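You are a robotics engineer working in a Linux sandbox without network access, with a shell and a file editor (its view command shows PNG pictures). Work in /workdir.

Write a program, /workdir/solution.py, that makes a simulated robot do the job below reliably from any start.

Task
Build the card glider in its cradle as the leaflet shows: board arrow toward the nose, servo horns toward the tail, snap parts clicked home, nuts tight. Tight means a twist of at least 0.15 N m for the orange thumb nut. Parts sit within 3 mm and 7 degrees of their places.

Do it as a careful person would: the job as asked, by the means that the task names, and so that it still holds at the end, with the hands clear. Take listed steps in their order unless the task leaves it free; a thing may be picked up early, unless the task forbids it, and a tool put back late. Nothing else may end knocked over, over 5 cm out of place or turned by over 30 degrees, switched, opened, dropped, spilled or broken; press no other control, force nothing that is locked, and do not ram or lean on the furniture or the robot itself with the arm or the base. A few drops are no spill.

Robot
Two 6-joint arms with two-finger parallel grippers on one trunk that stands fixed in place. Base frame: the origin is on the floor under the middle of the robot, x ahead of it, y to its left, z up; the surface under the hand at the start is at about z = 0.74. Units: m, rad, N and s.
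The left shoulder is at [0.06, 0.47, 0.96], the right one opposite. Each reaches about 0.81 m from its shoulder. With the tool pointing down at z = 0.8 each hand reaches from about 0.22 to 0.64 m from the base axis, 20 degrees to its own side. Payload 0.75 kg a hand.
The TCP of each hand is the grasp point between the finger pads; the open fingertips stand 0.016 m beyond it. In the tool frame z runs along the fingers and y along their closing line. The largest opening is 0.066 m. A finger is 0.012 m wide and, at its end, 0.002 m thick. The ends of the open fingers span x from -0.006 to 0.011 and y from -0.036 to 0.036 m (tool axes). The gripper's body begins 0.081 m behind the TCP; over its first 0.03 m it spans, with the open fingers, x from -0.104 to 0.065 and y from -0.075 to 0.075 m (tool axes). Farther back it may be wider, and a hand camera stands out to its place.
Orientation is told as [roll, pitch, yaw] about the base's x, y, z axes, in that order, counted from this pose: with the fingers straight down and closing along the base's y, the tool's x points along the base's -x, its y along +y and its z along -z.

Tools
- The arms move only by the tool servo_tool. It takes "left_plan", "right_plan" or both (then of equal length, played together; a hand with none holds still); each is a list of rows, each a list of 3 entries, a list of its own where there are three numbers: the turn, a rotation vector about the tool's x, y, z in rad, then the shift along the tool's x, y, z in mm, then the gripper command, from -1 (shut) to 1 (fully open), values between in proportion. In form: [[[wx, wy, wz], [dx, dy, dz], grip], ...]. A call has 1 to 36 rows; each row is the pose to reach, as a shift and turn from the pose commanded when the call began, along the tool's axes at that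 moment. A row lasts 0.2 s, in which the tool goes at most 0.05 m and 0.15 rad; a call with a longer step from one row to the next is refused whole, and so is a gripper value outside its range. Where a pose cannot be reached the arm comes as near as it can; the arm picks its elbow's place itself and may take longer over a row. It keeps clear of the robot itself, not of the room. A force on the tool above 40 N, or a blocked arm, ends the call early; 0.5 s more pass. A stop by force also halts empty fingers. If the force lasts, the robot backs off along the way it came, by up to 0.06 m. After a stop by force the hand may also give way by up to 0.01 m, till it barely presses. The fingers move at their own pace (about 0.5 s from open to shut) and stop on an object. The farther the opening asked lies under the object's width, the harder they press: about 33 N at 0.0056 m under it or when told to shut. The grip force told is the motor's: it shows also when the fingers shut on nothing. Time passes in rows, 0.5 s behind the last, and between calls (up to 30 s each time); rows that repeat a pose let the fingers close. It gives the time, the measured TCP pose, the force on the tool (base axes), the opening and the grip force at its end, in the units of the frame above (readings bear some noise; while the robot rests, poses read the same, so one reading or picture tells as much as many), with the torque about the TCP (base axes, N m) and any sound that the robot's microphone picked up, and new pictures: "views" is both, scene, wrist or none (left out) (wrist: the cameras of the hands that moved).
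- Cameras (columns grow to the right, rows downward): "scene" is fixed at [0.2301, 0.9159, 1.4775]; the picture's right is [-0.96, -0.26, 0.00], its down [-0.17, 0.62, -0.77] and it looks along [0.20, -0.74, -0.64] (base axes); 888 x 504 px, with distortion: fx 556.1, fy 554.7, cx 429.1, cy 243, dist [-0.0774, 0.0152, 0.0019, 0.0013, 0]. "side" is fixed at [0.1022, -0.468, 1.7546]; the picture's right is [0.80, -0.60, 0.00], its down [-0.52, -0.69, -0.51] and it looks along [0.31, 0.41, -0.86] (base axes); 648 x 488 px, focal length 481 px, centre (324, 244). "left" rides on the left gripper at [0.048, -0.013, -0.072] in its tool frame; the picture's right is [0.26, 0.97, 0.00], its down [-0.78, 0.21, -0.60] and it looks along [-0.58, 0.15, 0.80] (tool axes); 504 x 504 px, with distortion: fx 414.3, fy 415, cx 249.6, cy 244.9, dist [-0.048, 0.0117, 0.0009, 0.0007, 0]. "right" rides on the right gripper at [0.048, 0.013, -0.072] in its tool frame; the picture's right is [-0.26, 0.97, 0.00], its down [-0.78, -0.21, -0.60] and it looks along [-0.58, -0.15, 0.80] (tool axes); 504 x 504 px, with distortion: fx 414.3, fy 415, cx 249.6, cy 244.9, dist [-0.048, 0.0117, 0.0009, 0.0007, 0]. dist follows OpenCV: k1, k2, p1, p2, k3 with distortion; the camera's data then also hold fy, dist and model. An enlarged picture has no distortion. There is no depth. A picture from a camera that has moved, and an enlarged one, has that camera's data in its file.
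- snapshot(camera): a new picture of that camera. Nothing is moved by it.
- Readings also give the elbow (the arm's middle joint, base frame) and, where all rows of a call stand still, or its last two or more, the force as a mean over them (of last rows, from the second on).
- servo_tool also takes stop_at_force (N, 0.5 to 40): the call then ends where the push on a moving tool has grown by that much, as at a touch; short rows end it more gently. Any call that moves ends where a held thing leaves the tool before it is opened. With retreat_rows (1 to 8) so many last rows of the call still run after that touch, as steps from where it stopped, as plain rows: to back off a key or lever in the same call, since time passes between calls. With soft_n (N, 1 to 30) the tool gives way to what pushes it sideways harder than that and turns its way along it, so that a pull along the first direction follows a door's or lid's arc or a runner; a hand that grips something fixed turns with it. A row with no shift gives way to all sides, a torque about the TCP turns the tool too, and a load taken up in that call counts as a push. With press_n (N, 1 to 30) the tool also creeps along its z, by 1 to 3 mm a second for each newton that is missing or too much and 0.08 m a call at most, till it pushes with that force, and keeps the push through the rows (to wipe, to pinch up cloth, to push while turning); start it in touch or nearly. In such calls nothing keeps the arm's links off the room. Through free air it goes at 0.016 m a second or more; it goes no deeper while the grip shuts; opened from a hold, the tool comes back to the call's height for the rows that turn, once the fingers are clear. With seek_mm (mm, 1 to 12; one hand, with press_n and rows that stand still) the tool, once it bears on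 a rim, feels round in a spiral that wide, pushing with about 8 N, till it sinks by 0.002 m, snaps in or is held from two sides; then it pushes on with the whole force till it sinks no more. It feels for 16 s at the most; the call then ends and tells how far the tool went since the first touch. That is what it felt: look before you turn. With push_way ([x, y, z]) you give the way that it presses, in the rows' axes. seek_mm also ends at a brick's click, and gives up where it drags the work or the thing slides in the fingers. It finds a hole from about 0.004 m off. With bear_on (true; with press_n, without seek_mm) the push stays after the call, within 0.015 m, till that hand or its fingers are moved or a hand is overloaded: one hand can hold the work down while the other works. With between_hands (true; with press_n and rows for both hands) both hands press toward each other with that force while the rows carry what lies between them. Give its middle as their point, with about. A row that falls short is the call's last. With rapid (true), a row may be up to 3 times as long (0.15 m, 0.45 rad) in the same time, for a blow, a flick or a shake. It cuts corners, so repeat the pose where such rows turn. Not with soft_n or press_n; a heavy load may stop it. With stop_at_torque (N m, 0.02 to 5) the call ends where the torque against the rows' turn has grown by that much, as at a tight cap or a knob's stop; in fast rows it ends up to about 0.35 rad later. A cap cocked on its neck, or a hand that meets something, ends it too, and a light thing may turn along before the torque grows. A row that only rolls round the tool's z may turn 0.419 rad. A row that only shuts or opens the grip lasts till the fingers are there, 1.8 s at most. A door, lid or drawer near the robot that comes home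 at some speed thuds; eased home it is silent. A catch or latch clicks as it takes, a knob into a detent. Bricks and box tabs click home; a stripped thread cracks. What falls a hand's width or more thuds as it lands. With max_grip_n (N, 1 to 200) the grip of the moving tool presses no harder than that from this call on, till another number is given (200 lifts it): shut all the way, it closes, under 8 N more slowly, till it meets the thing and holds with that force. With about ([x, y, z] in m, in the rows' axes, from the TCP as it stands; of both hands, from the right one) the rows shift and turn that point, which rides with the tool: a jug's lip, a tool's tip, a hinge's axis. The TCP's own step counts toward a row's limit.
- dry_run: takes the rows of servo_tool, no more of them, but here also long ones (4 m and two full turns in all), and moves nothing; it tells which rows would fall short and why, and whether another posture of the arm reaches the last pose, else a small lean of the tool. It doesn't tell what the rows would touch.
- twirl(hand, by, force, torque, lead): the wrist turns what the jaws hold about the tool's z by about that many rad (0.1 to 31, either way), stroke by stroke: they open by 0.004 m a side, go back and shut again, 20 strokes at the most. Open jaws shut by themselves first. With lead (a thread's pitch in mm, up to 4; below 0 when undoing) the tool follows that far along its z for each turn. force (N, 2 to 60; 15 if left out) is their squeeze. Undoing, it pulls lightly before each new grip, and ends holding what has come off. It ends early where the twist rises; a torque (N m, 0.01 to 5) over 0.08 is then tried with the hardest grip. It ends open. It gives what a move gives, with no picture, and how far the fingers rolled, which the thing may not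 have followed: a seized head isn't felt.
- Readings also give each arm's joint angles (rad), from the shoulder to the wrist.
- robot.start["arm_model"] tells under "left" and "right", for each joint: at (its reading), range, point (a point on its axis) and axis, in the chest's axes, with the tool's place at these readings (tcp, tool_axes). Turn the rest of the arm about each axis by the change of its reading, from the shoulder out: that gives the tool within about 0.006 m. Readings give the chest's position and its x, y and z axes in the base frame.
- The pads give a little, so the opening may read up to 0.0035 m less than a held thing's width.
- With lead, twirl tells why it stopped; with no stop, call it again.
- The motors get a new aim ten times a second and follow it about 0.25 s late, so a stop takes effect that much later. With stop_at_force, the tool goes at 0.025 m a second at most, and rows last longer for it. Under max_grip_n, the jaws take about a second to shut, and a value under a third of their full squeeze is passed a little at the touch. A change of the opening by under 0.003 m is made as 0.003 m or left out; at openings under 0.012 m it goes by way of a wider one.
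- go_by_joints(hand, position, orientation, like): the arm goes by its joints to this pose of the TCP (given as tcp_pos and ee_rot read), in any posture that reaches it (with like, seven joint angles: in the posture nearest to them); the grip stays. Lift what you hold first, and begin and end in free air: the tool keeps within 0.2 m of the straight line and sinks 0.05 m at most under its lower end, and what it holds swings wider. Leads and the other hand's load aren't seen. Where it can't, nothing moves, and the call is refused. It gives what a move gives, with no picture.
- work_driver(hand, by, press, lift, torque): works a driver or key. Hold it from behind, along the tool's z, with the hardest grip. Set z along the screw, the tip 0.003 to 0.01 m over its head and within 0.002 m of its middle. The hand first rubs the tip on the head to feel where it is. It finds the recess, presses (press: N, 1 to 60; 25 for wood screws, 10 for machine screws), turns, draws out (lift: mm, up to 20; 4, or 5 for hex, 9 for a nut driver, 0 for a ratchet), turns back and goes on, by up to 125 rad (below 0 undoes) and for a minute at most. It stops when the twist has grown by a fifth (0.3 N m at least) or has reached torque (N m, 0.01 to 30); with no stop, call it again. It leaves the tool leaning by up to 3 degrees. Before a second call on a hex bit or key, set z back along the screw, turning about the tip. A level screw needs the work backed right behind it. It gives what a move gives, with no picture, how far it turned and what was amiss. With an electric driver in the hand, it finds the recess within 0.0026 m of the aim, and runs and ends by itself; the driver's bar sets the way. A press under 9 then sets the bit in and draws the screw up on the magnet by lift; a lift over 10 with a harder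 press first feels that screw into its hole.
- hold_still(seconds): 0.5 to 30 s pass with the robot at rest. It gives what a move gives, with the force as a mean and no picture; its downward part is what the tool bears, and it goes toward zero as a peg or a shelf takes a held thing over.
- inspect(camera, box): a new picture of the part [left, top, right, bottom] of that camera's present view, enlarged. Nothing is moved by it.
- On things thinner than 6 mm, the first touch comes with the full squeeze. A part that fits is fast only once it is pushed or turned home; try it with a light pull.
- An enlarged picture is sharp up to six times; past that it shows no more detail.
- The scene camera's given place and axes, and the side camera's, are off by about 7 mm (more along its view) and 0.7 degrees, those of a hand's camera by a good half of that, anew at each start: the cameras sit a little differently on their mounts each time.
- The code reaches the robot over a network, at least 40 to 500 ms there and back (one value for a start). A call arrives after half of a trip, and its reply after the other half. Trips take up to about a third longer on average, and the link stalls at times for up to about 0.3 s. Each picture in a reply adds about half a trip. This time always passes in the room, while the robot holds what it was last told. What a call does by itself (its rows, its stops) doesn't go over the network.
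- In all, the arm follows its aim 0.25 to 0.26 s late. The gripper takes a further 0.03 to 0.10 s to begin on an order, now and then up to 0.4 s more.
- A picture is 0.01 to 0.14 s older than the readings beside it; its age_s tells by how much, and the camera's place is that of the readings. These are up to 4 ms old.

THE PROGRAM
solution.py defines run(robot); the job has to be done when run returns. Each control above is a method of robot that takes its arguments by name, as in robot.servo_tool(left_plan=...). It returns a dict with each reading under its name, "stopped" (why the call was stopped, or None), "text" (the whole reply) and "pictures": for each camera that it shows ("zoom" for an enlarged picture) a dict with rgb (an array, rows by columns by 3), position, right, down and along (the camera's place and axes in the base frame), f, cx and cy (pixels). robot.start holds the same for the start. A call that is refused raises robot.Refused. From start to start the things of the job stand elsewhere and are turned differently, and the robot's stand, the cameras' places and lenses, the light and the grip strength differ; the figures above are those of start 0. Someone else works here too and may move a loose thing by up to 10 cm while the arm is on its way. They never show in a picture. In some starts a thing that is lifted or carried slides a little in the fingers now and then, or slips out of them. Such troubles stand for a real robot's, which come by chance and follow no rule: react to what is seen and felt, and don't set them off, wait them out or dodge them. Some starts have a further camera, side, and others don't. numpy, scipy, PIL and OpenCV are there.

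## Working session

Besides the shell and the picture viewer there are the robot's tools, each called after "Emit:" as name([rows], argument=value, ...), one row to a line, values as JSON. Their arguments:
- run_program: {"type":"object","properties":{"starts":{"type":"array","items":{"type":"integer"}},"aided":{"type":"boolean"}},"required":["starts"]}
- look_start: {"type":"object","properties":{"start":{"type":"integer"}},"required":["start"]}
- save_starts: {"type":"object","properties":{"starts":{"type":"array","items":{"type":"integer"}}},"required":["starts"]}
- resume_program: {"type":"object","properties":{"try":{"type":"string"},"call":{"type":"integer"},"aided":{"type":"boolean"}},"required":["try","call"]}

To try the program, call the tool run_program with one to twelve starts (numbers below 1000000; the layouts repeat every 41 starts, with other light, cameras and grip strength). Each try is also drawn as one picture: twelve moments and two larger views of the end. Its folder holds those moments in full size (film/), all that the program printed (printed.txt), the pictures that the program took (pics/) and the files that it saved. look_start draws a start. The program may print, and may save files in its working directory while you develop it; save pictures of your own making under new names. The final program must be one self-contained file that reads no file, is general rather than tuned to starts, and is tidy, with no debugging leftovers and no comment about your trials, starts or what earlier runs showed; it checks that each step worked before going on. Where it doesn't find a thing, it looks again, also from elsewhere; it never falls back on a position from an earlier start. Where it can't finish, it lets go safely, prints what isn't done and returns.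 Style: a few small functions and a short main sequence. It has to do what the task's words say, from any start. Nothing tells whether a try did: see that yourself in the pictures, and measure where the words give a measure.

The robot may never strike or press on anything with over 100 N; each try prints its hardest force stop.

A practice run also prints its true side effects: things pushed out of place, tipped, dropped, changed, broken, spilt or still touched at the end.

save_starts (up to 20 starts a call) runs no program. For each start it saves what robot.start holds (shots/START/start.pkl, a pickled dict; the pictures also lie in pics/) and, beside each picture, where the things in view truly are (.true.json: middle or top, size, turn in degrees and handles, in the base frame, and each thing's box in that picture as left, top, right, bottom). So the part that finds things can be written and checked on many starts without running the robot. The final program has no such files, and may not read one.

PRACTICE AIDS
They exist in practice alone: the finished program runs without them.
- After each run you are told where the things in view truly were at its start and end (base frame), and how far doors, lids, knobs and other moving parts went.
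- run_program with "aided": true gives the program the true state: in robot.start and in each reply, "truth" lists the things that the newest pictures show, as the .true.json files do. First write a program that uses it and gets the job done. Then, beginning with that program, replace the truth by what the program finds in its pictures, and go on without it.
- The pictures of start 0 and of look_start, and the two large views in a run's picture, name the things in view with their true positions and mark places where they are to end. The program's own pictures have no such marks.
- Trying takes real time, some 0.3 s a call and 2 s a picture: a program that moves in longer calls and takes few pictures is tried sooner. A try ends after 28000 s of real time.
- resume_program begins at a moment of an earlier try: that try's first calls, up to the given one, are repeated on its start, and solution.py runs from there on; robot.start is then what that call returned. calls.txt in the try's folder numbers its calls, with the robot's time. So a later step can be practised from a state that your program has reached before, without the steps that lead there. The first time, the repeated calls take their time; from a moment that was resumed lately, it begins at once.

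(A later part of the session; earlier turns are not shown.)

View /workdir/tmp/a.png

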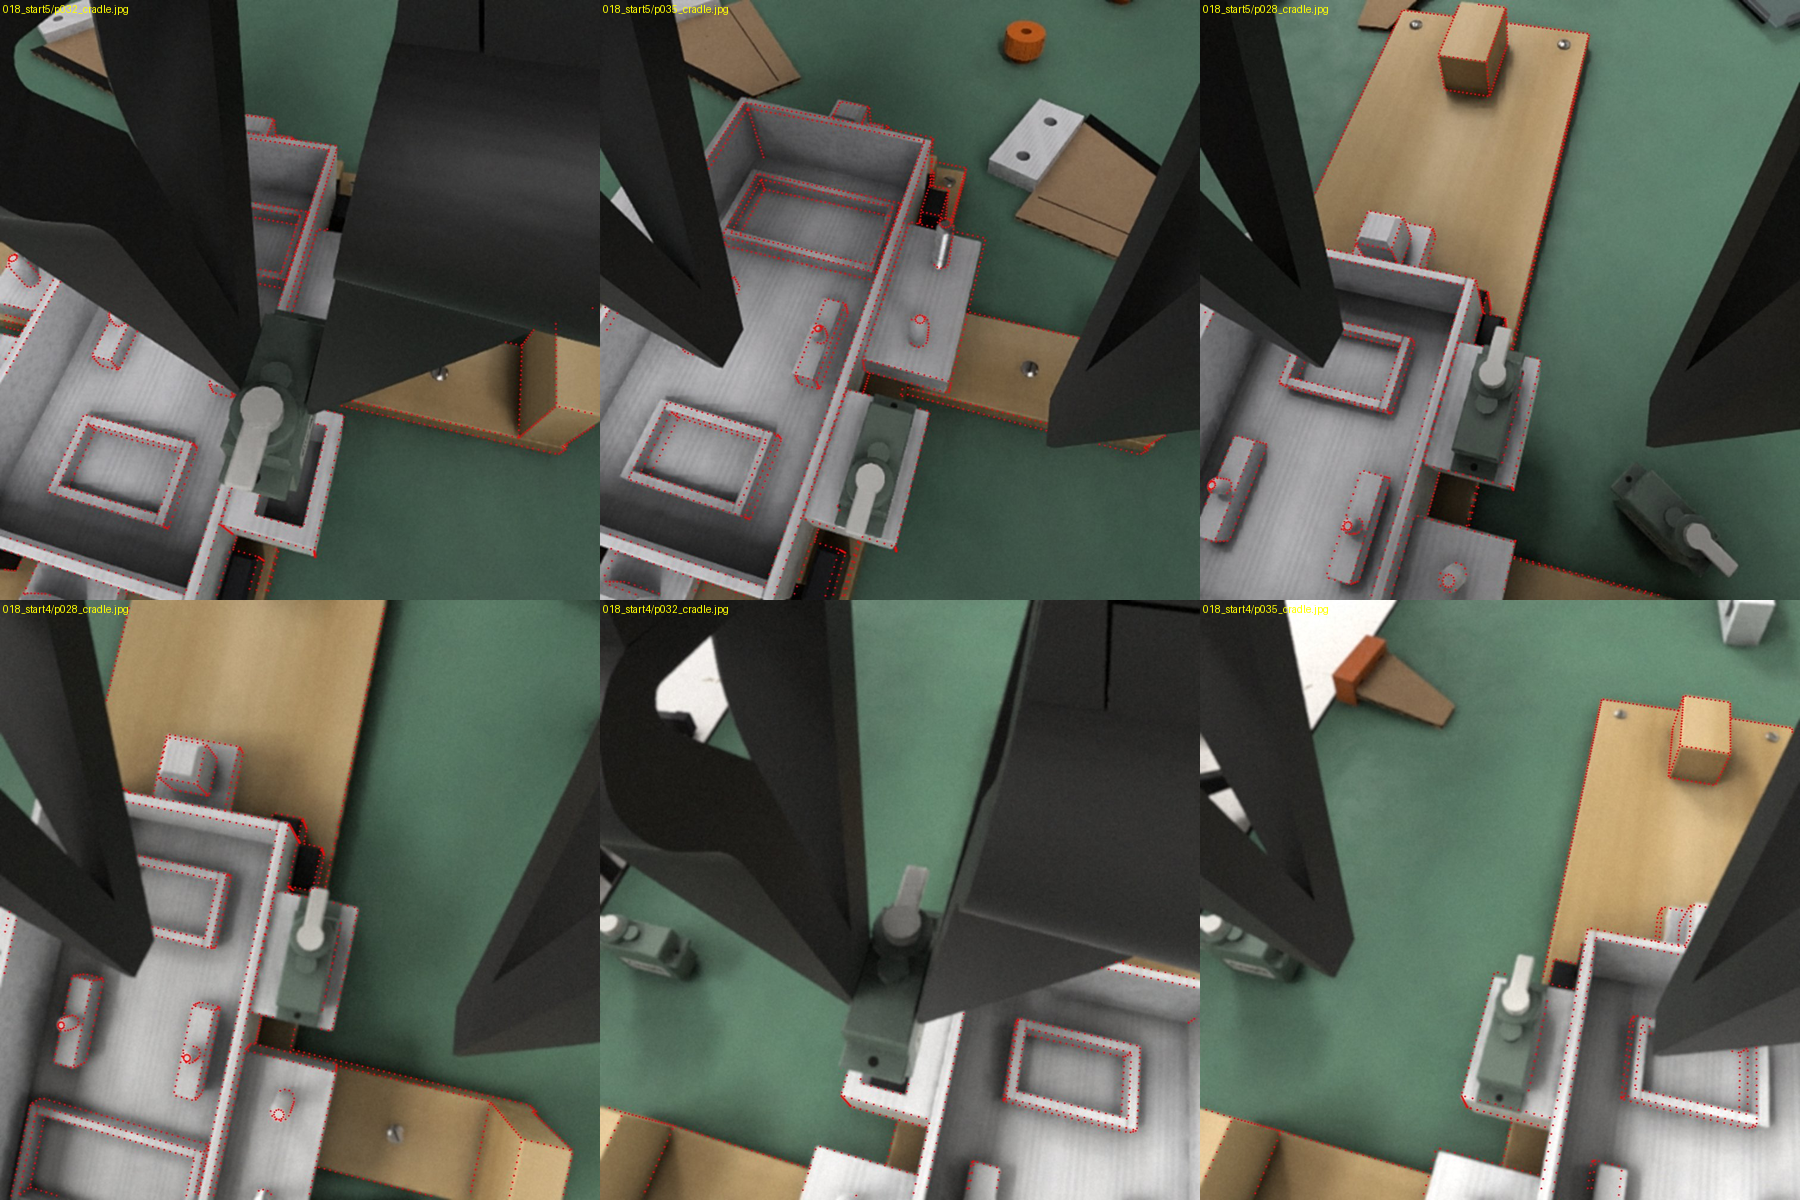

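```bash
cd /workdir && for s in 3 4 5; do grep -E 'push|slide|HOME' runs/018_start$s/log.txt | cut -c16-130; done; grep -E 'push|slide|HOME' runs/018_start1/log.txt | cut -c16-130;  grep -v '>>.*None' runs/018_start8/log.txt | grep -E 'cradle|OFF|held' | tail -18 | cut -c1-130
```

```text
s    slide [0.47 -0.37 10.91 | 0.33 0.11 -0.09] lead 1 [3.9, -1.6, 4.2]
s    slide [-0.47 -0.08 5.71 | 0.44 0.38 -0.08] lead 1 [-5.6, 2.8, 2.7]
s    slide [-0.68 0.19 1.42 | 0.55 0.49 -0.02] lead 3 [-1.8, 1.0, 5.4]
s    push 5 [-0.49 0.66 -0.47 | 0.54 0.49 0.19] [-3.8, 3.5, 6.2]
s    push 10 [-0.23 0.75 -0.86 | 0.54 0.38 0.10] [8.4, -5.7, 13.6]
s    push 15 [0.04 0.73 -1.05 | 0.53 0.27 0.13] [6.3, -3.6, 18.1]
s    push 20 [2.30 1.14 -2.56 | 0.68 -0.40 0.29] [-0.3, -1.5, 17.9]
s    push 25 [3.59 1.08 -3.53 | 0.79 -0.67 0.25] [10.3, -8.8, 26.8]
s    push 30 [4.02 1.24 -3.87 | 1.06 -0.92 0.53] [0.8, -2.4, 31.8]
s HOME servo False 30 [3.67 0.66 -2.31 | 0.90 -0.69 0.49]
s    slide [-0.67 0.45 9.66 | 0.15 0.39 0.21] lead 4 [-2.8, 2.8, 3.2]
s    slide [0.66 -0.83 5.85 | -0.02 0.12 -0.17] lead 6 [1.3, -0.3, 4.0]
s    slide [0.24 -0.97 0.77 | 0.08 0.25 -0.25] lead 6 [1.1, -1.6, 4.3]
s    push 5 [-0.38 -0.31 -0.64 | 0.14 0.43 -0.26] [-3.5, 4.5, 4.8]
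s    push 10 [-0.66 -0.21 -1.28 | 0.09 0.66 -0.21] [-0.7, 0.5, 10.8]
s    push 15 [-2.61 -0.31 -2.81 | 0.16 1.06 -0.33] [-6.1, 6.0, 15.3]
s    push 20 [-3.10 -0.40 -3.32 | 0.16 1.18 -0.28] [-1.8, 1.6, 20.6]
s    push 25 [-3.44 -0.12 -3.64 | 0.11 1.24 -0.40] [1.6, -1.8, 27.6]
s    push 30 [-3.55 -0.13 -3.94 | 0.10 1.25 -0.40] [5.8, -5.5, 32.6]
s HOME servo False 30 [-3.28 -0.27 -2.80 | -0.13 1.25 -0.30]
s    slide [0.88 -0.15 11.29 | -0.15 -0.02 -0.38] lead 4 [-3.0, 2.4, 4.0]
s    slide [-0.54 0.51 5.20 | -0.01 0.43 -0.03] lead 6 [-16.3, 12.0, 2.5]
s    slide [-0.85 0.68 1.70 | 0.11 0.61 -0.05] lead 6 [-13.1, 10.9, 5.1]
s    slide [0.87 -0.86 1.71 | -0.14 0.07 -0.04] lead 6 [3.0, -1.3, 4.7]
s    slide [0.98 -0.99 1.62 | -0.20 0.07 0.01] lead 9 [2.0, -0.7, 5.9]
s    slide [1.13 -1.02 1.37 | -0.42 0.22 0.26] lead 11 [-11.7, 10.2, 7.2]
s    push 5 [1.07 -0.93 1.26 | -0.43 0.04 0.51] [14.2, -11.2, 6.7]
s    push 10 [0.33 -0.03 1.27 | 0.08 -0.13 0.38] [3.9, -4.3, 11.1]
s    push 15 [0.02 0.49 1.16 | 0.64 -0.48 0.27] [10.1, -9.7, 15.4]
s    push 20 [0.24 0.81 1.03 | 1.32 -0.85 0.33] [1.4, -2.9, 22.2]
s    push 25 [0.57 1.05 0.79 | 2.04 -1.37 0.49] [3.7, -4.7, 28.4]
s    push 30 [0.80 1.20 0.71 | 3.11 -2.06 0.56] [15.7, -12.6, 32.6]
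s HOME servo False 30 [0.38 1.47 1.73 | 2.89 -1.94 0.95]
s    slide [-0.31 -0.35 10.78 | -0.37 -0.22 -0.14] lead 4 [-12.1, 16.2, 0.8]
s    slide [0.55 -1.28 9.08 | -0.43 -0.45 -0.10] lead 8 [-0.5, 1.2, 2.9]
s    slide [-0.01 -0.90 3.40 | -0.31 -0.23 -0.02] lead 8 [-2.6, 2.5, 3.8]
s    slide [0.28 -0.61 0.80 | -0.19 -0.23 -0.02] lead 8 [-1.0, -0.1, 5.0]
s    push 5 [-0.20 -0.28 0.11 | -0.14 -0.12 -0.04] [-4.1, 5.0, 4.5]
s    push 10 [-0.77 0.07 -0.90 | 0.09 -0.34 -0.41] [7.7, -11.0, 10.7]
s    push 15 [-1.75 -0.12 -1.60 | 0.26 -0.52 -0.62] [8.5, -12.1, 17.3]
s    push 20 [-2.06 0.14 -2.51 | 0.48 -0.80 -0.76] [9.5, -12.7, 22.5]
s    push 25 [-2.95 0.30 -3.02 | 0.87 -1.27 -1.10] [-7.2, 7.8, 24.5]
s    push 30 [-5.33 0.37 -6.21 | 1.15 -1.45 -1.37] [9.2, -14.5, 32.1]
s HOME servo False 30 [-4.10 -0.33 -4.13 | 0.98 -1.62 -1.24]
s    slide [-0.44 1.20 6.55 | 0.15 0.44 -0.05] lead 6 [-3.6, 3.6, 2.8]
s    slide [-0.45 1.25 0.47 | 0.39 0.66 0.12] lead 1 [-8.8, 5.7, 3.5]
s    push 5 [0.58 1.49 0.17 | 0.44 0.27 0.17] [5.6, -4.7, 8.6]
s    push 10 [1.01 1.68 -0.19 | 0.77 0.15 0.14] [-7.5, 6.3, 12.4]
s    push 15 [1.17 1.81 -0.20 | 0.82 0.04 0.17] [-3.7, 2.8, 17.5]
s    push 20 [1.24 1.99 -0.35 | 1.16 -0.14 0.20] [-5.1, 3.3, 22.9]
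s    push 25 [1.37 2.15 -0.39 | 1.43 -0.42 0.16] [7.3, -6.9, 29.5]
s    push 30 [1.39 2.01 -0.40 | 1.53 -0.65 0.10] [13.2, -12.7, 34.4]
s HOME servo False 30 [1.23 0.78 -0.07 | 1.31 -0.53 0.19]
s    slide [0.55 0.30 10.04 | 0.34 0.27 0.42] lead 1 [-5.5, 8.7, 3.1]
s    slide [0.59 -0.48 5.13 | 0.22 0.32 0.03] lead 2 [-1.9, 0.3, 3.5]
s    slide [0.26 0.05 0.03 | 0.58 0.53 -0.04] lead 0 [-9.7, 13.6, 2.6]
s    push 5 [0.56 -0.40 -0.07 | 0.35 0.54 0.07] [-0.2, -0.3, 8.0]
s    push 10 [0.36 -0.40 -0.27 | 0.35 0.54 0.07] [-0.1, 0.4, 11.6]
s    push 15 [-0.33 -0.60 -0.87 | 0.35 0.54 -0.04] [4.8, -6.4, 16.7]
s    push 20 [-1.08 -0.39 -1.38 | 0.24 0.60 0.09] [5.7, -9.1, 22.6]
s    push 25 [-3.95 -0.61 -3.47 | 0.25 0.83 0.24] [1.6, -4.0, 25.3]
s    push 30 [-4.52 -0.42 -4.17 | 0.25 0.94 0.26] [3.0, -6.2, 32.0]
s HOME servo False 30 [-4.56 -0.82 -3.67 | 0.25 0.83 0.24]
s    slide [0.42 0.64 15.64 | -0.09 0.43 -0.05] lead 3 [1.9, 3.2, 3.9]
s    slide [-0.40 -1.22 7.85 | -0.78 0.73 -0.12] lead -3 [-5.5, -6.1, 3.1]
s    slide [-0.65 -1.08 4.07 | -0.89 0.73 -0.27] lead -2 [-10.3, -12.9, 2.5]
s    slide [-0.41 -0.89 1.08 | -0.88 0.61 -0.28] lead 0 [-11.1, -13.9, 5.2]
s    push 5 [-0.90 -0.34 0.28 | -0.62 0.92 -0.60] [-11.4, -17.3, 6.9]
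s    push 10 [-0.99 -0.28 -0.00 | -0.36 1.23 -0.92] [10.0, 12.2, 15.5]
s    push 15 [-1.04 -0.26 -0.08 | -0.29 1.92 -0.93] [-9.6, -14.4, 18.1]
s    push 20 [-1.18 -0.30 -0.40 | -0.04 2.68 -1.19] [-2.9, -5.6, 23.3]
s    push 25 [-1.03 -0.49 -0.79 | 0.53 3.45 -1.20] [-13.4, -19.5, 26.0]
s    push 30 [-1.28 -0.43 -1.64 | 1.27 4.63 -1.41] [-11.7, -15.8, 33.0]
s HOME left wing False 30 [-1.51 -0.04 -1.44 | 1.27 4.68 -1.41]
s    push 5 [-1.86 -1.04 16.29 | 0.76 0.41 -0.01] [6.6, 10.4, 0.6]
s    push 10 [-5.60 -0.92 12.11 | 1.19 1.01 -0.22] [4.9, 10.4, 4.4]
s    push 15 [-11.22 -1.11 6.19 | 1.51 2.06 -0.89] [3.9, 8.2, 10.0]
s    push 20 [-14.84 -1.10 2.54 | 1.99 3.22 -1.44] [6.4, 12.7, 16.0]
s    push 25 [-17.78 -1.44 -1.88 | 2.72 4.56 -2.32] [3.9, 7.4, 20.2]
s    push 30 [-23.01 -0.97 -6.70 | 3.09 5.87 -3.02] [5.5, 10.5, 26.2]
s HOME right wing False 30 [-23.84 0.18 -6.58 | 3.20 5.48 -2.80]
s    slide [-0.01 -0.72 1.91 | 0.40 0.21 -0.16] lead 17 [-0.9, -0.1, 6.3]
s    push 5 [-0.09 -0.69 1.04 | 0.33 -0.18 -0.30] [11.9, -14.4, 6.8]
s    push 10 [-0.31 -0.68 0.87 | 0.20 -0.45 -0.40] [9.4, -12.7, 11.9]
s    push 15 [-0.45 -0.73 0.68 | 0.14 -0.62 -0.38] [5.2, -7.4, 15.5]
s    push 20 [-0.59 -0.75 0.52 | 0.18 -0.96 -0.40] [3.7, -4.5, 20.6]
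s    push 25 [-0.45 -1.49 -0.35 | 0.16 -1.30 -0.47] [8.2, -11.5, 24.6]
s HOME hatch True 30 [-0.43 -1.19 0.05 | 0.16 -1.31 -0.36]
s    push 5 [-0.31 -0.18 -3.55 | -0.08 1.37 -0.28] [1.9, 2.9, 5.8]
s    push 10 [-0.40 -0.22 -4.04 | 0.05 1.15 -0.27] [3.4, 3.6, 10.8]
s    push 15 [-0.59 -0.24 -5.14 | 0.24 0.93 -0.25] [6.7, 9.5, 14.6]
s    push 20 [0.28 -0.14 -5.52 | 0.66 0.61 -0.22] [8.7, 9.2, 18.3]
s HOME nose True 25 [0.28 0.02 -5.52 | 0.79 0.39 -0.21]
  69 p025   181s cradle left 0.60 634 [-0.12 0.08 -0.32 | 0.08 0.46 -0.03] prior 1.88
  69 p025   181s held servo 0.44 0.44 278 [0.08 -0.04 -0.11 | -0.07 -0.09 -0.10]
  69 p025   181s OFF [-0.37 -0.62 24.67 | 0.13 -0.39 -0.11]
  88 p026   210s cradle left 0.56 569 [-0.03 0.02 0.05 | -0.70 0.34 0.15] prior 1.84
  88 p026   210s held servo 0.48 0.48 246 [-0.02 -0.16 -0.05 | 0.63 -0.12 -0.13]
  88 p026   210s OFF [-0.18 0.47 2.98 | 1.74 1.18 -0.02]
  90 p027   213s cradle left 0.57 652 [-0.55 0.06 -0.19 | 0.08 0.28 0.06] prior 1.81
  90 p027   213s held servo 0.47 0.47 272 [0.03 0.04 -0.02 | -0.08 0.16 -0.09]
  90 p027   213s OFF [-0.57 0.84 27.74 | -0.07 -0.12 -0.65]
 118 p028   254s cradle left 0.60 563 [-0.32 -0.28 0.79 | -0.98 0.27 0.06] prior 1.80
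 118 p028   254s held servo 0.47 0.46 237 [-0.18 0.22 0.22 | 0.08 -0.39 -1.08]
 118 p028   254s OFF [-0.41 1.32 3.09 | 2.83 1.77 -0.99]
 120 p029   258s cradle left 0.58 636 [0.37 0.42 0.09 | 0.23 -0.17 0.19] prior 1.78
 120 p029   258s held servo 0.47 0.48 270 [0.10 -0.15 -0.18 | 0.11 -0.16 0.34]
 120 p029   258s OFF [-2.77 1.35 28.14 | 0.27 -0.30 -1.09]
 144 p030   295s cradle left 0.57 570 [0.11 0.05 0.23 | 0.09 -0.34 0.10] prior 1.78
 144 p030   295s held servo 0.49 0.49 237 [-0.02 -0.08 0.01 | 0.34 -0.17 0.41]
 144 p030   295s OFF [-0.15 0.64 3.00 | 1.42 2.07 -0.04]
```

```bash
cd /workdir && grep -v '>>.*None stops' runs/018_start1/log.txt | sed -n '/PLAN right wing/,/FINAL/p' | cut -c1-130 | head -36; grep -v '>>.*None stops' runs/018_start1/log.txt | sed -n '/PLAN nose/,/FINAL/p' | cut -c1-130 | tail -48; dev/m 3 600 runs/018_start1/ov/p032_{held,cradle}.jpg runs/018_start1/ov/p033_held.jpg runs/018_start1/ov/p046_{held,cradle}.jpg runs/018_start1/ov/p048_final.jpg
```

```text
  91 p027   220s PLAN right wing | right w60 o66 c0.4 lean 23 at [ 227. -232.] | right w60 o66 c0.4 lean 23 at [351.  -5.]
  92 p027   223s swing right False 35 27.49
  95 p028   230s again right wing 0.87 [-0.54 5.97 0.01 | -0.18 0.27 -0.71]
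  97 p029   234s again right wing 0.88 [-0.34 0.05 0.09 | -0.12 -0.31 -0.01]
 101 p029   241s at grasp [0.48 0.66 -1.27 | -0.43 -0.73 -0.14]
 102 p029   242s shut 59.00 60
 104 p030   245s held right wing 0.91 0.91 409 [0.32 -0.03 0.38 | 0.05 0.29 -0.34]
 104 p030   245s swing right False 120 18.83
 107 p031   254s cradle right 0.67 576 [0.70 -0.15 -0.27 | 0.07 0.26 0.02] prior 1.87
 107 p031   254s held right wing 0.77 0.77 405 [0.05 0.23 0.06 | 0.43 0.24 0.24]
 107 p031   254s OFF [-4.64 0.12 54.77 | 0.76 0.35 0.36]
 109 p032   257s cradle right 0.68 551 [0.52 0.11 -0.13 | 0.14 0.12 0.07] prior 1.85
 109 p032   257s held right wing 0.76 0.76 404 [-0.03 0.01 0.09 | -0.01 -0.08 -0.02]
 109 p032   257s OFF [2.42 -0.02 32.64 | 0.54 0.24 0.05]
 109 p032   257s CHECKPOINT lined up real 433 cpu 70
 109 p032   257s    enter [-0.07 -2.48 32.57 | 0.24 -0.54 0.05] lead 18 [0.3, 1.8, 3.2]
 110 p032   260s    enter [-0.76 -3.75 25.72 | -0.20 -0.29 -0.01] lead 13 [-4.1, -6.4, 4.3]
 111 p032   262s    enter [-0.60 -3.16 25.54 | 0.06 -0.15 -0.02] lead 13 [-6.1, -11.4, 4.3]
 112 p032   263s    enter [0.20 -1.02 24.84 | 0.59 -0.29 -0.20] lead 10 [-4.4, -10.2, 3.5]
 113 p032   265s    enter [0.41 -0.78 24.81 | 0.70 -0.28 -0.16] lead 10 [-4.1, -8.3, 3.2]
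 114 p032   266s    enter [0.85 1.65 24.32 | 1.18 -0.36 0.27] lead 9 [-0.4, 1.4, 3.0]
 115 p032   268s    enter [0.91 0.54 24.27 | 0.92 -0.32 0.16] lead 9 [-4.4, -9.8, 1.5]
 116 p032   269s    enter [0.91 0.54 24.17 | 0.92 -0.32 0.16] lead 9 [-0.9, -2.4, 1.6]
 117 p032   271s    enter [0.81 0.34 23.87 | 0.92 -0.32 0.16] lead 9 [0.7, 2.0, 2.0]
 118 p032   272s    enter [0.49 0.40 23.80 | 0.81 -0.33 0.12] lead 8 [0.7, 1.0, 1.7]
 119 p032   274s    enter [0.48 -0.15 23.62 | 0.70 -0.34 0.07] lead 10 [-3.3, -6.1, 2.0]
 120 p032   276s    enter [0.47 -0.49 23.14 | 0.60 -0.34 0.03] lead 12 [-0.4, -2.6, 2.8]
 121 p032   277s    enter [0.48 -0.69 22.74 | 0.60 -0.34 0.03] lead 15 [-0.4, -0.6, 3.8]
 122 p032   279s    enter [-0.59 -0.25 21.24 | 0.78 0.07 -0.12] lead 16 [0.1, -1.6, 4.4]
 123 p032   280s    enter [-0.85 -0.79 18.68 | 0.51 0.16 0.17] lead 14 [-3.3, -5.8, 3.0]
 124 p032   282s    push 5 [-1.86 -1.04 16.29 | 0.76 0.41 -0.01] [6.6, 10.4, 0.6]
 125 p032   284s    push 10 [-5.60 -0.92 12.11 | 1.19 1.01 -0.22] [4.9, 10.4, 4.4]
 126 p032   286s    push 15 [-11.22 -1.11 6.19 | 1.51 2.06 -0.89] [3.9, 8.2, 10.0]
 127 p032   288s    push 20 [-14.84 -1.10 2.54 | 1.99 3.22 -1.44] [6.4, 12.7, 16.0]
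 128 p032   289s    push 25 [-17.78 -1.44 -1.88 | 2.72 4.56 -2.32] [3.9, 7.4, 20.2]
 129 p032   291s    push 30 [-23.01 -0.97 -6.70 | 3.09 5.87 -3.02] [5.5, 10.5, 26.2]
 204 p046   435s OFF [-2.55 1.88 27.17 | 1.08 0.78 0.46]
 204 p046   435s CHECKPOINT lined up real 613 cpu 87
 204 p046   435s    enter [1.75 2.55 27.35 | 0.78 -1.08 0.46] lead 18 [-8.7, -10.3, 3.0]
 205 p046   437s    enter [1.90 2.65 27.15 | 0.78 -1.19 0.24] lead 26 [-2.9, -2.6, 8.1]
 206 p046   439s    enter [2.05 2.85 27.05 | 0.78 -1.08 0.23] lead 31 [-9.3, -11.7, 9.4]
 207 p046   441s    enter [2.36 3.26 26.94 | 0.59 -0.92 0.17] lead 33 [-9.5, -11.1, 13.2]
 208 p046   442s    enter [2.41 3.35 26.84 | 0.59 -0.80 0.04] lead 39 [-4.9, -5.3, 16.7]
 209 p046   444s    enter [2.61 3.28 26.54 | 0.64 -0.80 0.04] lead 47 [-9.3, -10.7, 18.3]
 210 p046   445s    enter [2.86 3.12 26.03 | 0.52 -0.69 -0.19] lead 51 [-2.7, -2.1, 22.5]
 211 p046   447s    enter [2.82 -0.83 18.67 | -0.48 -0.36 -0.23] lead 44 [-3.3, -4.8, 18.7]
 212 p046   448s    enter [2.81 -2.12 17.36 | -0.67 -0.08 -0.31] lead 41 [-8.0, -9.1, 17.1]
 213 p046   450s    enter [2.75 -2.60 17.08 | -0.41 0.33 -0.46] lead 41 [0.6, -1.0, 18.0]
 214 p046   452s    enter [2.75 -2.95 16.87 | -0.52 0.32 -0.46] lead 40 [2.7, 0.0, 19.1]
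 215 p046   453s    enter [2.94 -3.23 16.59 | -0.25 0.62 -0.20] lead 40 [5.8, 3.1, 18.9]
 216 p046   455s    enter [3.00 -3.40 16.49 | -0.20 0.74 -0.21] lead 40 [2.9, -1.0, 20.1]
 217 p046   456s    enter [2.90 -3.53 16.40 | -0.05 0.97 -0.23] lead 40 [1.8, -3.5, 18.0]
 218 p046   458s    enter [2.88 -3.68 16.51 | 0.07 1.04 -0.35] lead 41 [-4.6, -10.4, 19.2]
 219 p046   459s    enter [2.84 -3.76 16.43 | 0.33 1.40 -0.43] lead 41 [7.0, 1.4, 20.6]
 220 p046   461s    enter [2.84 -3.86 16.33 | 0.33 1.40 -0.43] lead 41 [0.3, -6.0, 20.3]
 221 p046   462s    enter [3.18 -4.46 15.83 | 0.32 1.57 -0.39] lead 39 [-3.7, -11.3, 19.2]
 222 p046   464s    enter [3.18 -4.51 15.74 | 0.43 1.57 -0.27] lead 40 [-0.8, -10.2, 20.2]
 223 p046   466s    enter [3.16 -4.44 15.65 | 0.59 1.87 -0.18] lead 39 [5.9, -3.3, 22.3]
 224 p046   467s    enter [3.16 -4.44 15.55 | 0.59 1.87 -0.29] lead 39 [-5.6, -16.7, 21.2]
 225 p046   469s    enter [3.13 -3.64 15.06 | 0.81 1.94 -0.29] lead 38 [4.2, -8.3, 21.3]
 226 p046   470s    enter [3.18 -3.31 14.86 | 0.88 1.83 -0.29] lead 41 [4.2, -8.1, 21.0]
 227 p046   472s    enter [3.12 -2.46 14.37 | 1.00 1.72 -0.45] lead 43 [-3.1, -16.0, 22.0]
 228 p046   473s    enter [3.16 -1.41 13.67 | 1.12 1.62 -0.44] lead 44 [-3.9, -16.9, 21.9]
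 229 p046   475s    enter [3.06 -0.96 13.27 | 1.23 1.62 -0.44] lead 47 [5.2, -8.5, 23.6]
 230 p046   476s    enter [3.06 -0.86 13.17 | 1.23 1.62 -0.38] lead 49 [1.9, -12.1, 23.7]
 231 p046   478s    enter [2.85 -0.66 13.07 | 1.23 1.62 -0.27] lead 52 [1.1, -13.5, 25.6]
 232 p046   480s    enter [2.96 -0.61 12.95 | 0.91 1.32 -0.02] lead 54 [-5.8, -20.6, 26.1]
 233 p046   481s    enter [2.86 -0.51 12.85 | 0.91 1.32 -0.02] lead 57 [3.6, -10.8, 26.9]
 234 p046   483s    enter [2.81 -0.46 12.64 | 0.80 1.20 -0.07] lead 56 [-2.0, -16.7, 25.8]
 235 p046   484s    enter [2.71 -0.36 12.54 | 0.80 1.20 -0.07] lead 56 [3.5, -13.1, 26.6]
 235 p046   484s    wiggle
 236 p046   492s    enter [-0.66 -0.23 -3.45 | -0.20 1.48 -0.41] lead 24 [16.1, 1.6, 8.5]
 237 p046   495s    push 5 [-0.31 -0.18 -3.55 | -0.08 1.37 -0.28] [1.9, 2.9, 5.8]
 238 p046   496s    push 10 [-0.40 -0.22 -4.04 | 0.05 1.15 -0.27] [3.4, 3.6, 10.8]
 239 p046   498s    push 15 [-0.59 -0.24 -5.14 | 0.24 0.93 -0.25] [6.7, 9.5, 14.6]
 240 p046   500s    >> servo_tool None heard: snap / stops so far: 1, the hardest at 40 N
 240 p046   500s    push 20 [0.28 -0.14 -5.52 | 0.66 0.61 -0.22] [8.7, 9.2, 18.3]
 241 p046   501s HOME nose True 25 [0.28 0.02 -5.52 | 0.79 0.39 -0.21]
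 242 p047   502s cradle right 0.28 19 [0.08 0.24 0.62 | 0.14 -0.09 0.02] prior 1.84
 242 p047   502s   cradle not taken
 242 p047   502s held nose 0.20 0.83 223 [0.66 0.02 6.15 | -0.03 -0.13 -0.10]
 242 p047   502s OFF [0.21 0.24 0.54 | -0.42 0.91 -0.31]
 246 p048   508s cradle right 0.63 65 [-0.33 0.45 -0.20 | 0.22 0.18 0.09] prior 1.83
 246 p048   508s FINAL nose 0.82 [0.42 -0.26 1.17 | -0.07 -0.09 -0.26]
```

View /workdir/tmp/a.png

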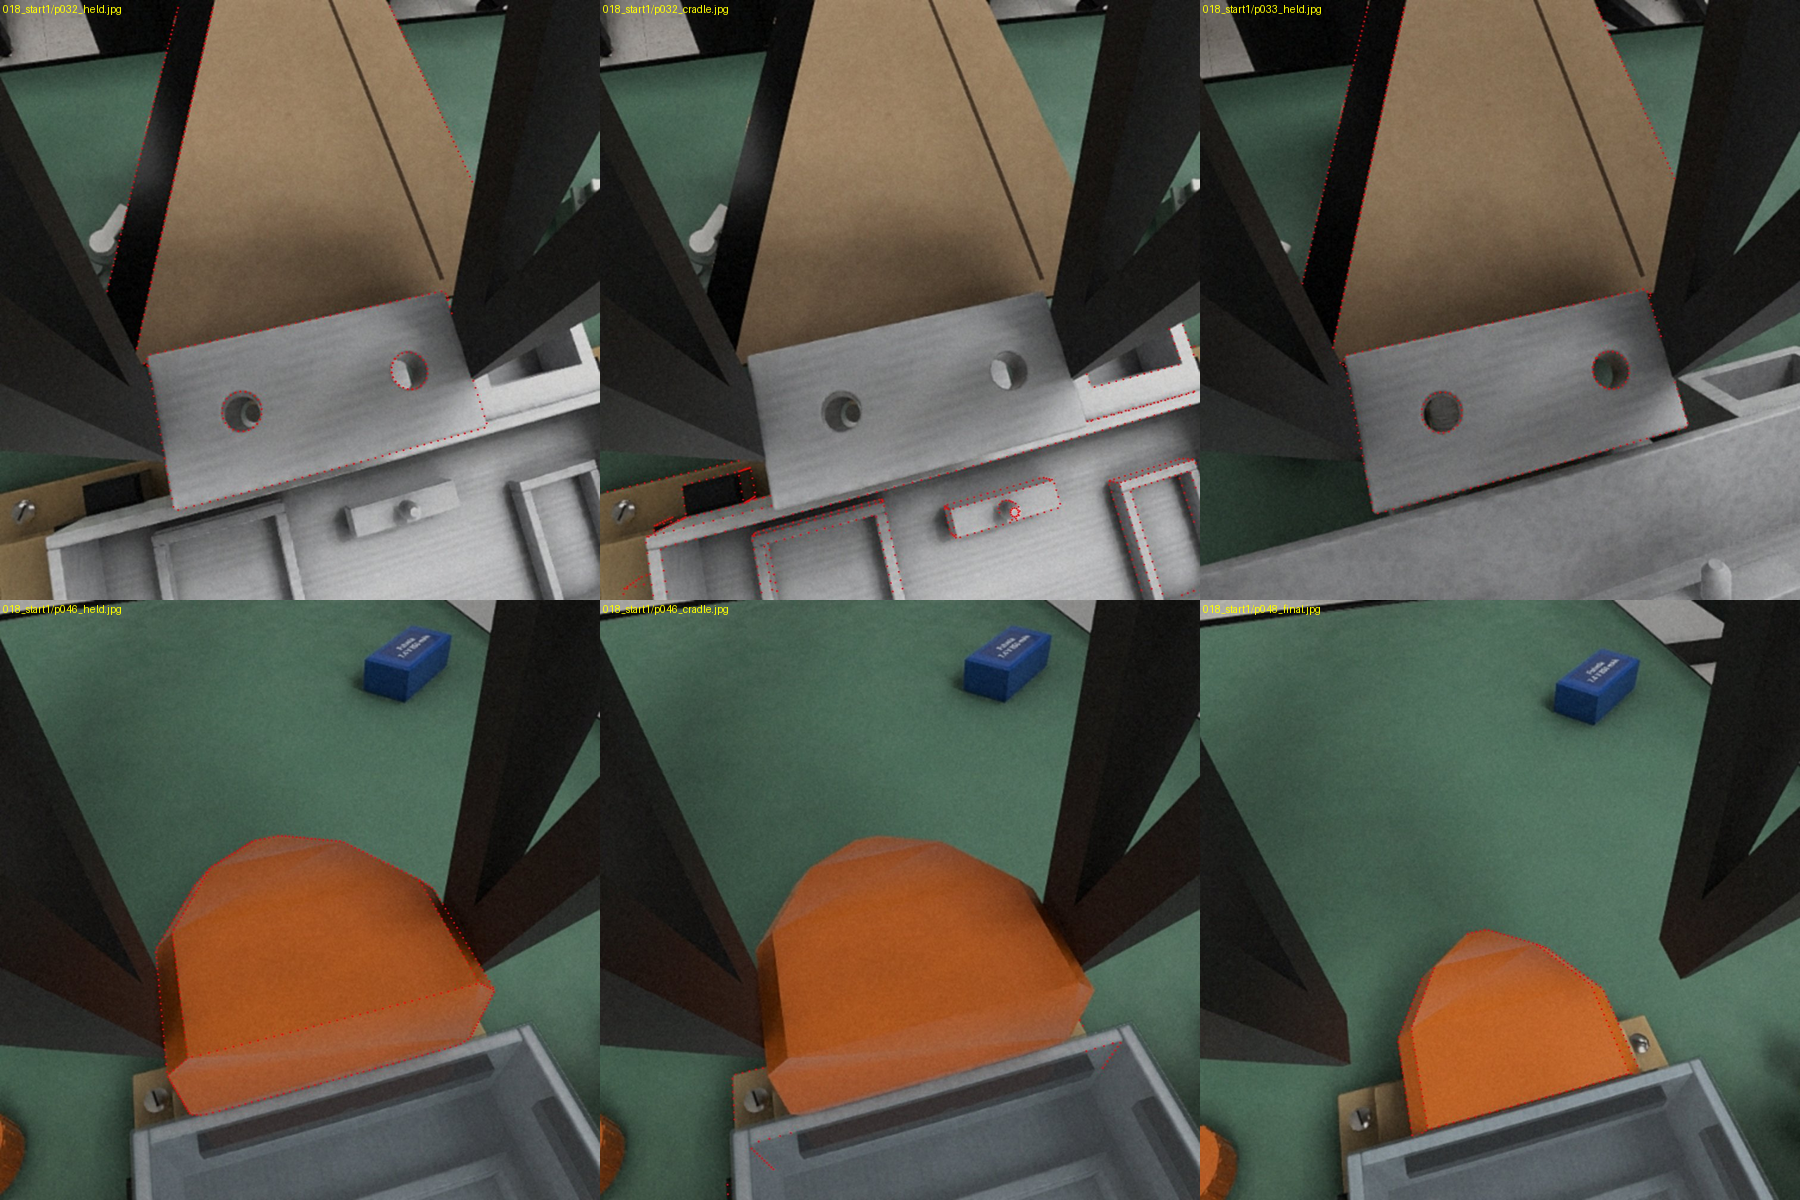

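```bash
cd /workdir && grep -E 'hatch|OFF|cradle' runs/018_start2/log.txt | sed -n '/PLAN hatch/,/FINAL/p' | cut -c1-130; dev/m 2 900 runs/018_start2/ov/p036_hatch.jpg runs/018_start2/ov/p039_held.jpg runs/018_start1/ov/p036_hatch.jpg runs/018_start1/ov/p041_final.jpg
```

```text
 136 p034   284s PLAN hatch | left w12 o26 c0.4 lean 22 at [624. 441.] | left w12 o26 c0.5 lean 23 at [412. -41.]
 141 p035   296s again hatch 0.58 [-3.74 -3.92 0.09 | 0.60 0.18 -0.54]
 143 p036   300s again hatch 0.47 [0.35 -0.12 0.41 | -0.03 0.04 -0.03]
 153 p037   314s held hatch 0.46 0.46 1044 [-0.41 -0.03 -0.11 | 0.47 -0.35 0.24]
 156 p038   324s cradle left 0.41 103 [0.07 0.21 -0.19 | 0.07 0.04 0.07] prior 2.04
 156 p038   324s   cradle not taken
 156 p038   324s held hatch 0.42 0.42 1047 [-0.57 -0.32 0.11 | -0.88 0.34 -0.57]
 156 p038   324s OFF [-3.67 1.11 33.28 | -1.25 -0.06 -0.44]
 158 p039   328s cradle left 0.47 124 [-0.18 0.18 0.01 | 0.03 0.15 -0.02] prior 2.04
 158 p039   328s   cradle not taken
 158 p039   328s held hatch 0.45 0.45 1049 [-0.05 0.00 0.05 | -0.07 -0.01 0.00]
 158 p039   328s OFF [1.24 -0.25 12.08 | -0.25 -0.07 0.06]
 173 p039   351s HOME hatch True 25 [-0.04 0.71 -0.83 | 1.24 -1.58 -0.53]
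 174 p040   352s cradle left 0.58 130 [-0.84 0.01 -0.10 | 0.08 0.17 -0.05] prior 2.05
 174 p040   352s held hatch 0.34 0.34 1058 [-0.54 0.29 1.21 | -0.16 -0.99 0.19]
 174 p040   352s OFF [-0.22 -0.31 0.69 | -1.59 -0.13 -0.24]
 178 p041   359s cradle left 0.67 351 [-0.29 -0.02 -0.08 | -0.41 -0.17 0.03] prior 1.88
 178 p041   359s FINAL hatch 0.41 [-0.37 0.07 0.20 | -2.05 0.08 -0.28]
```

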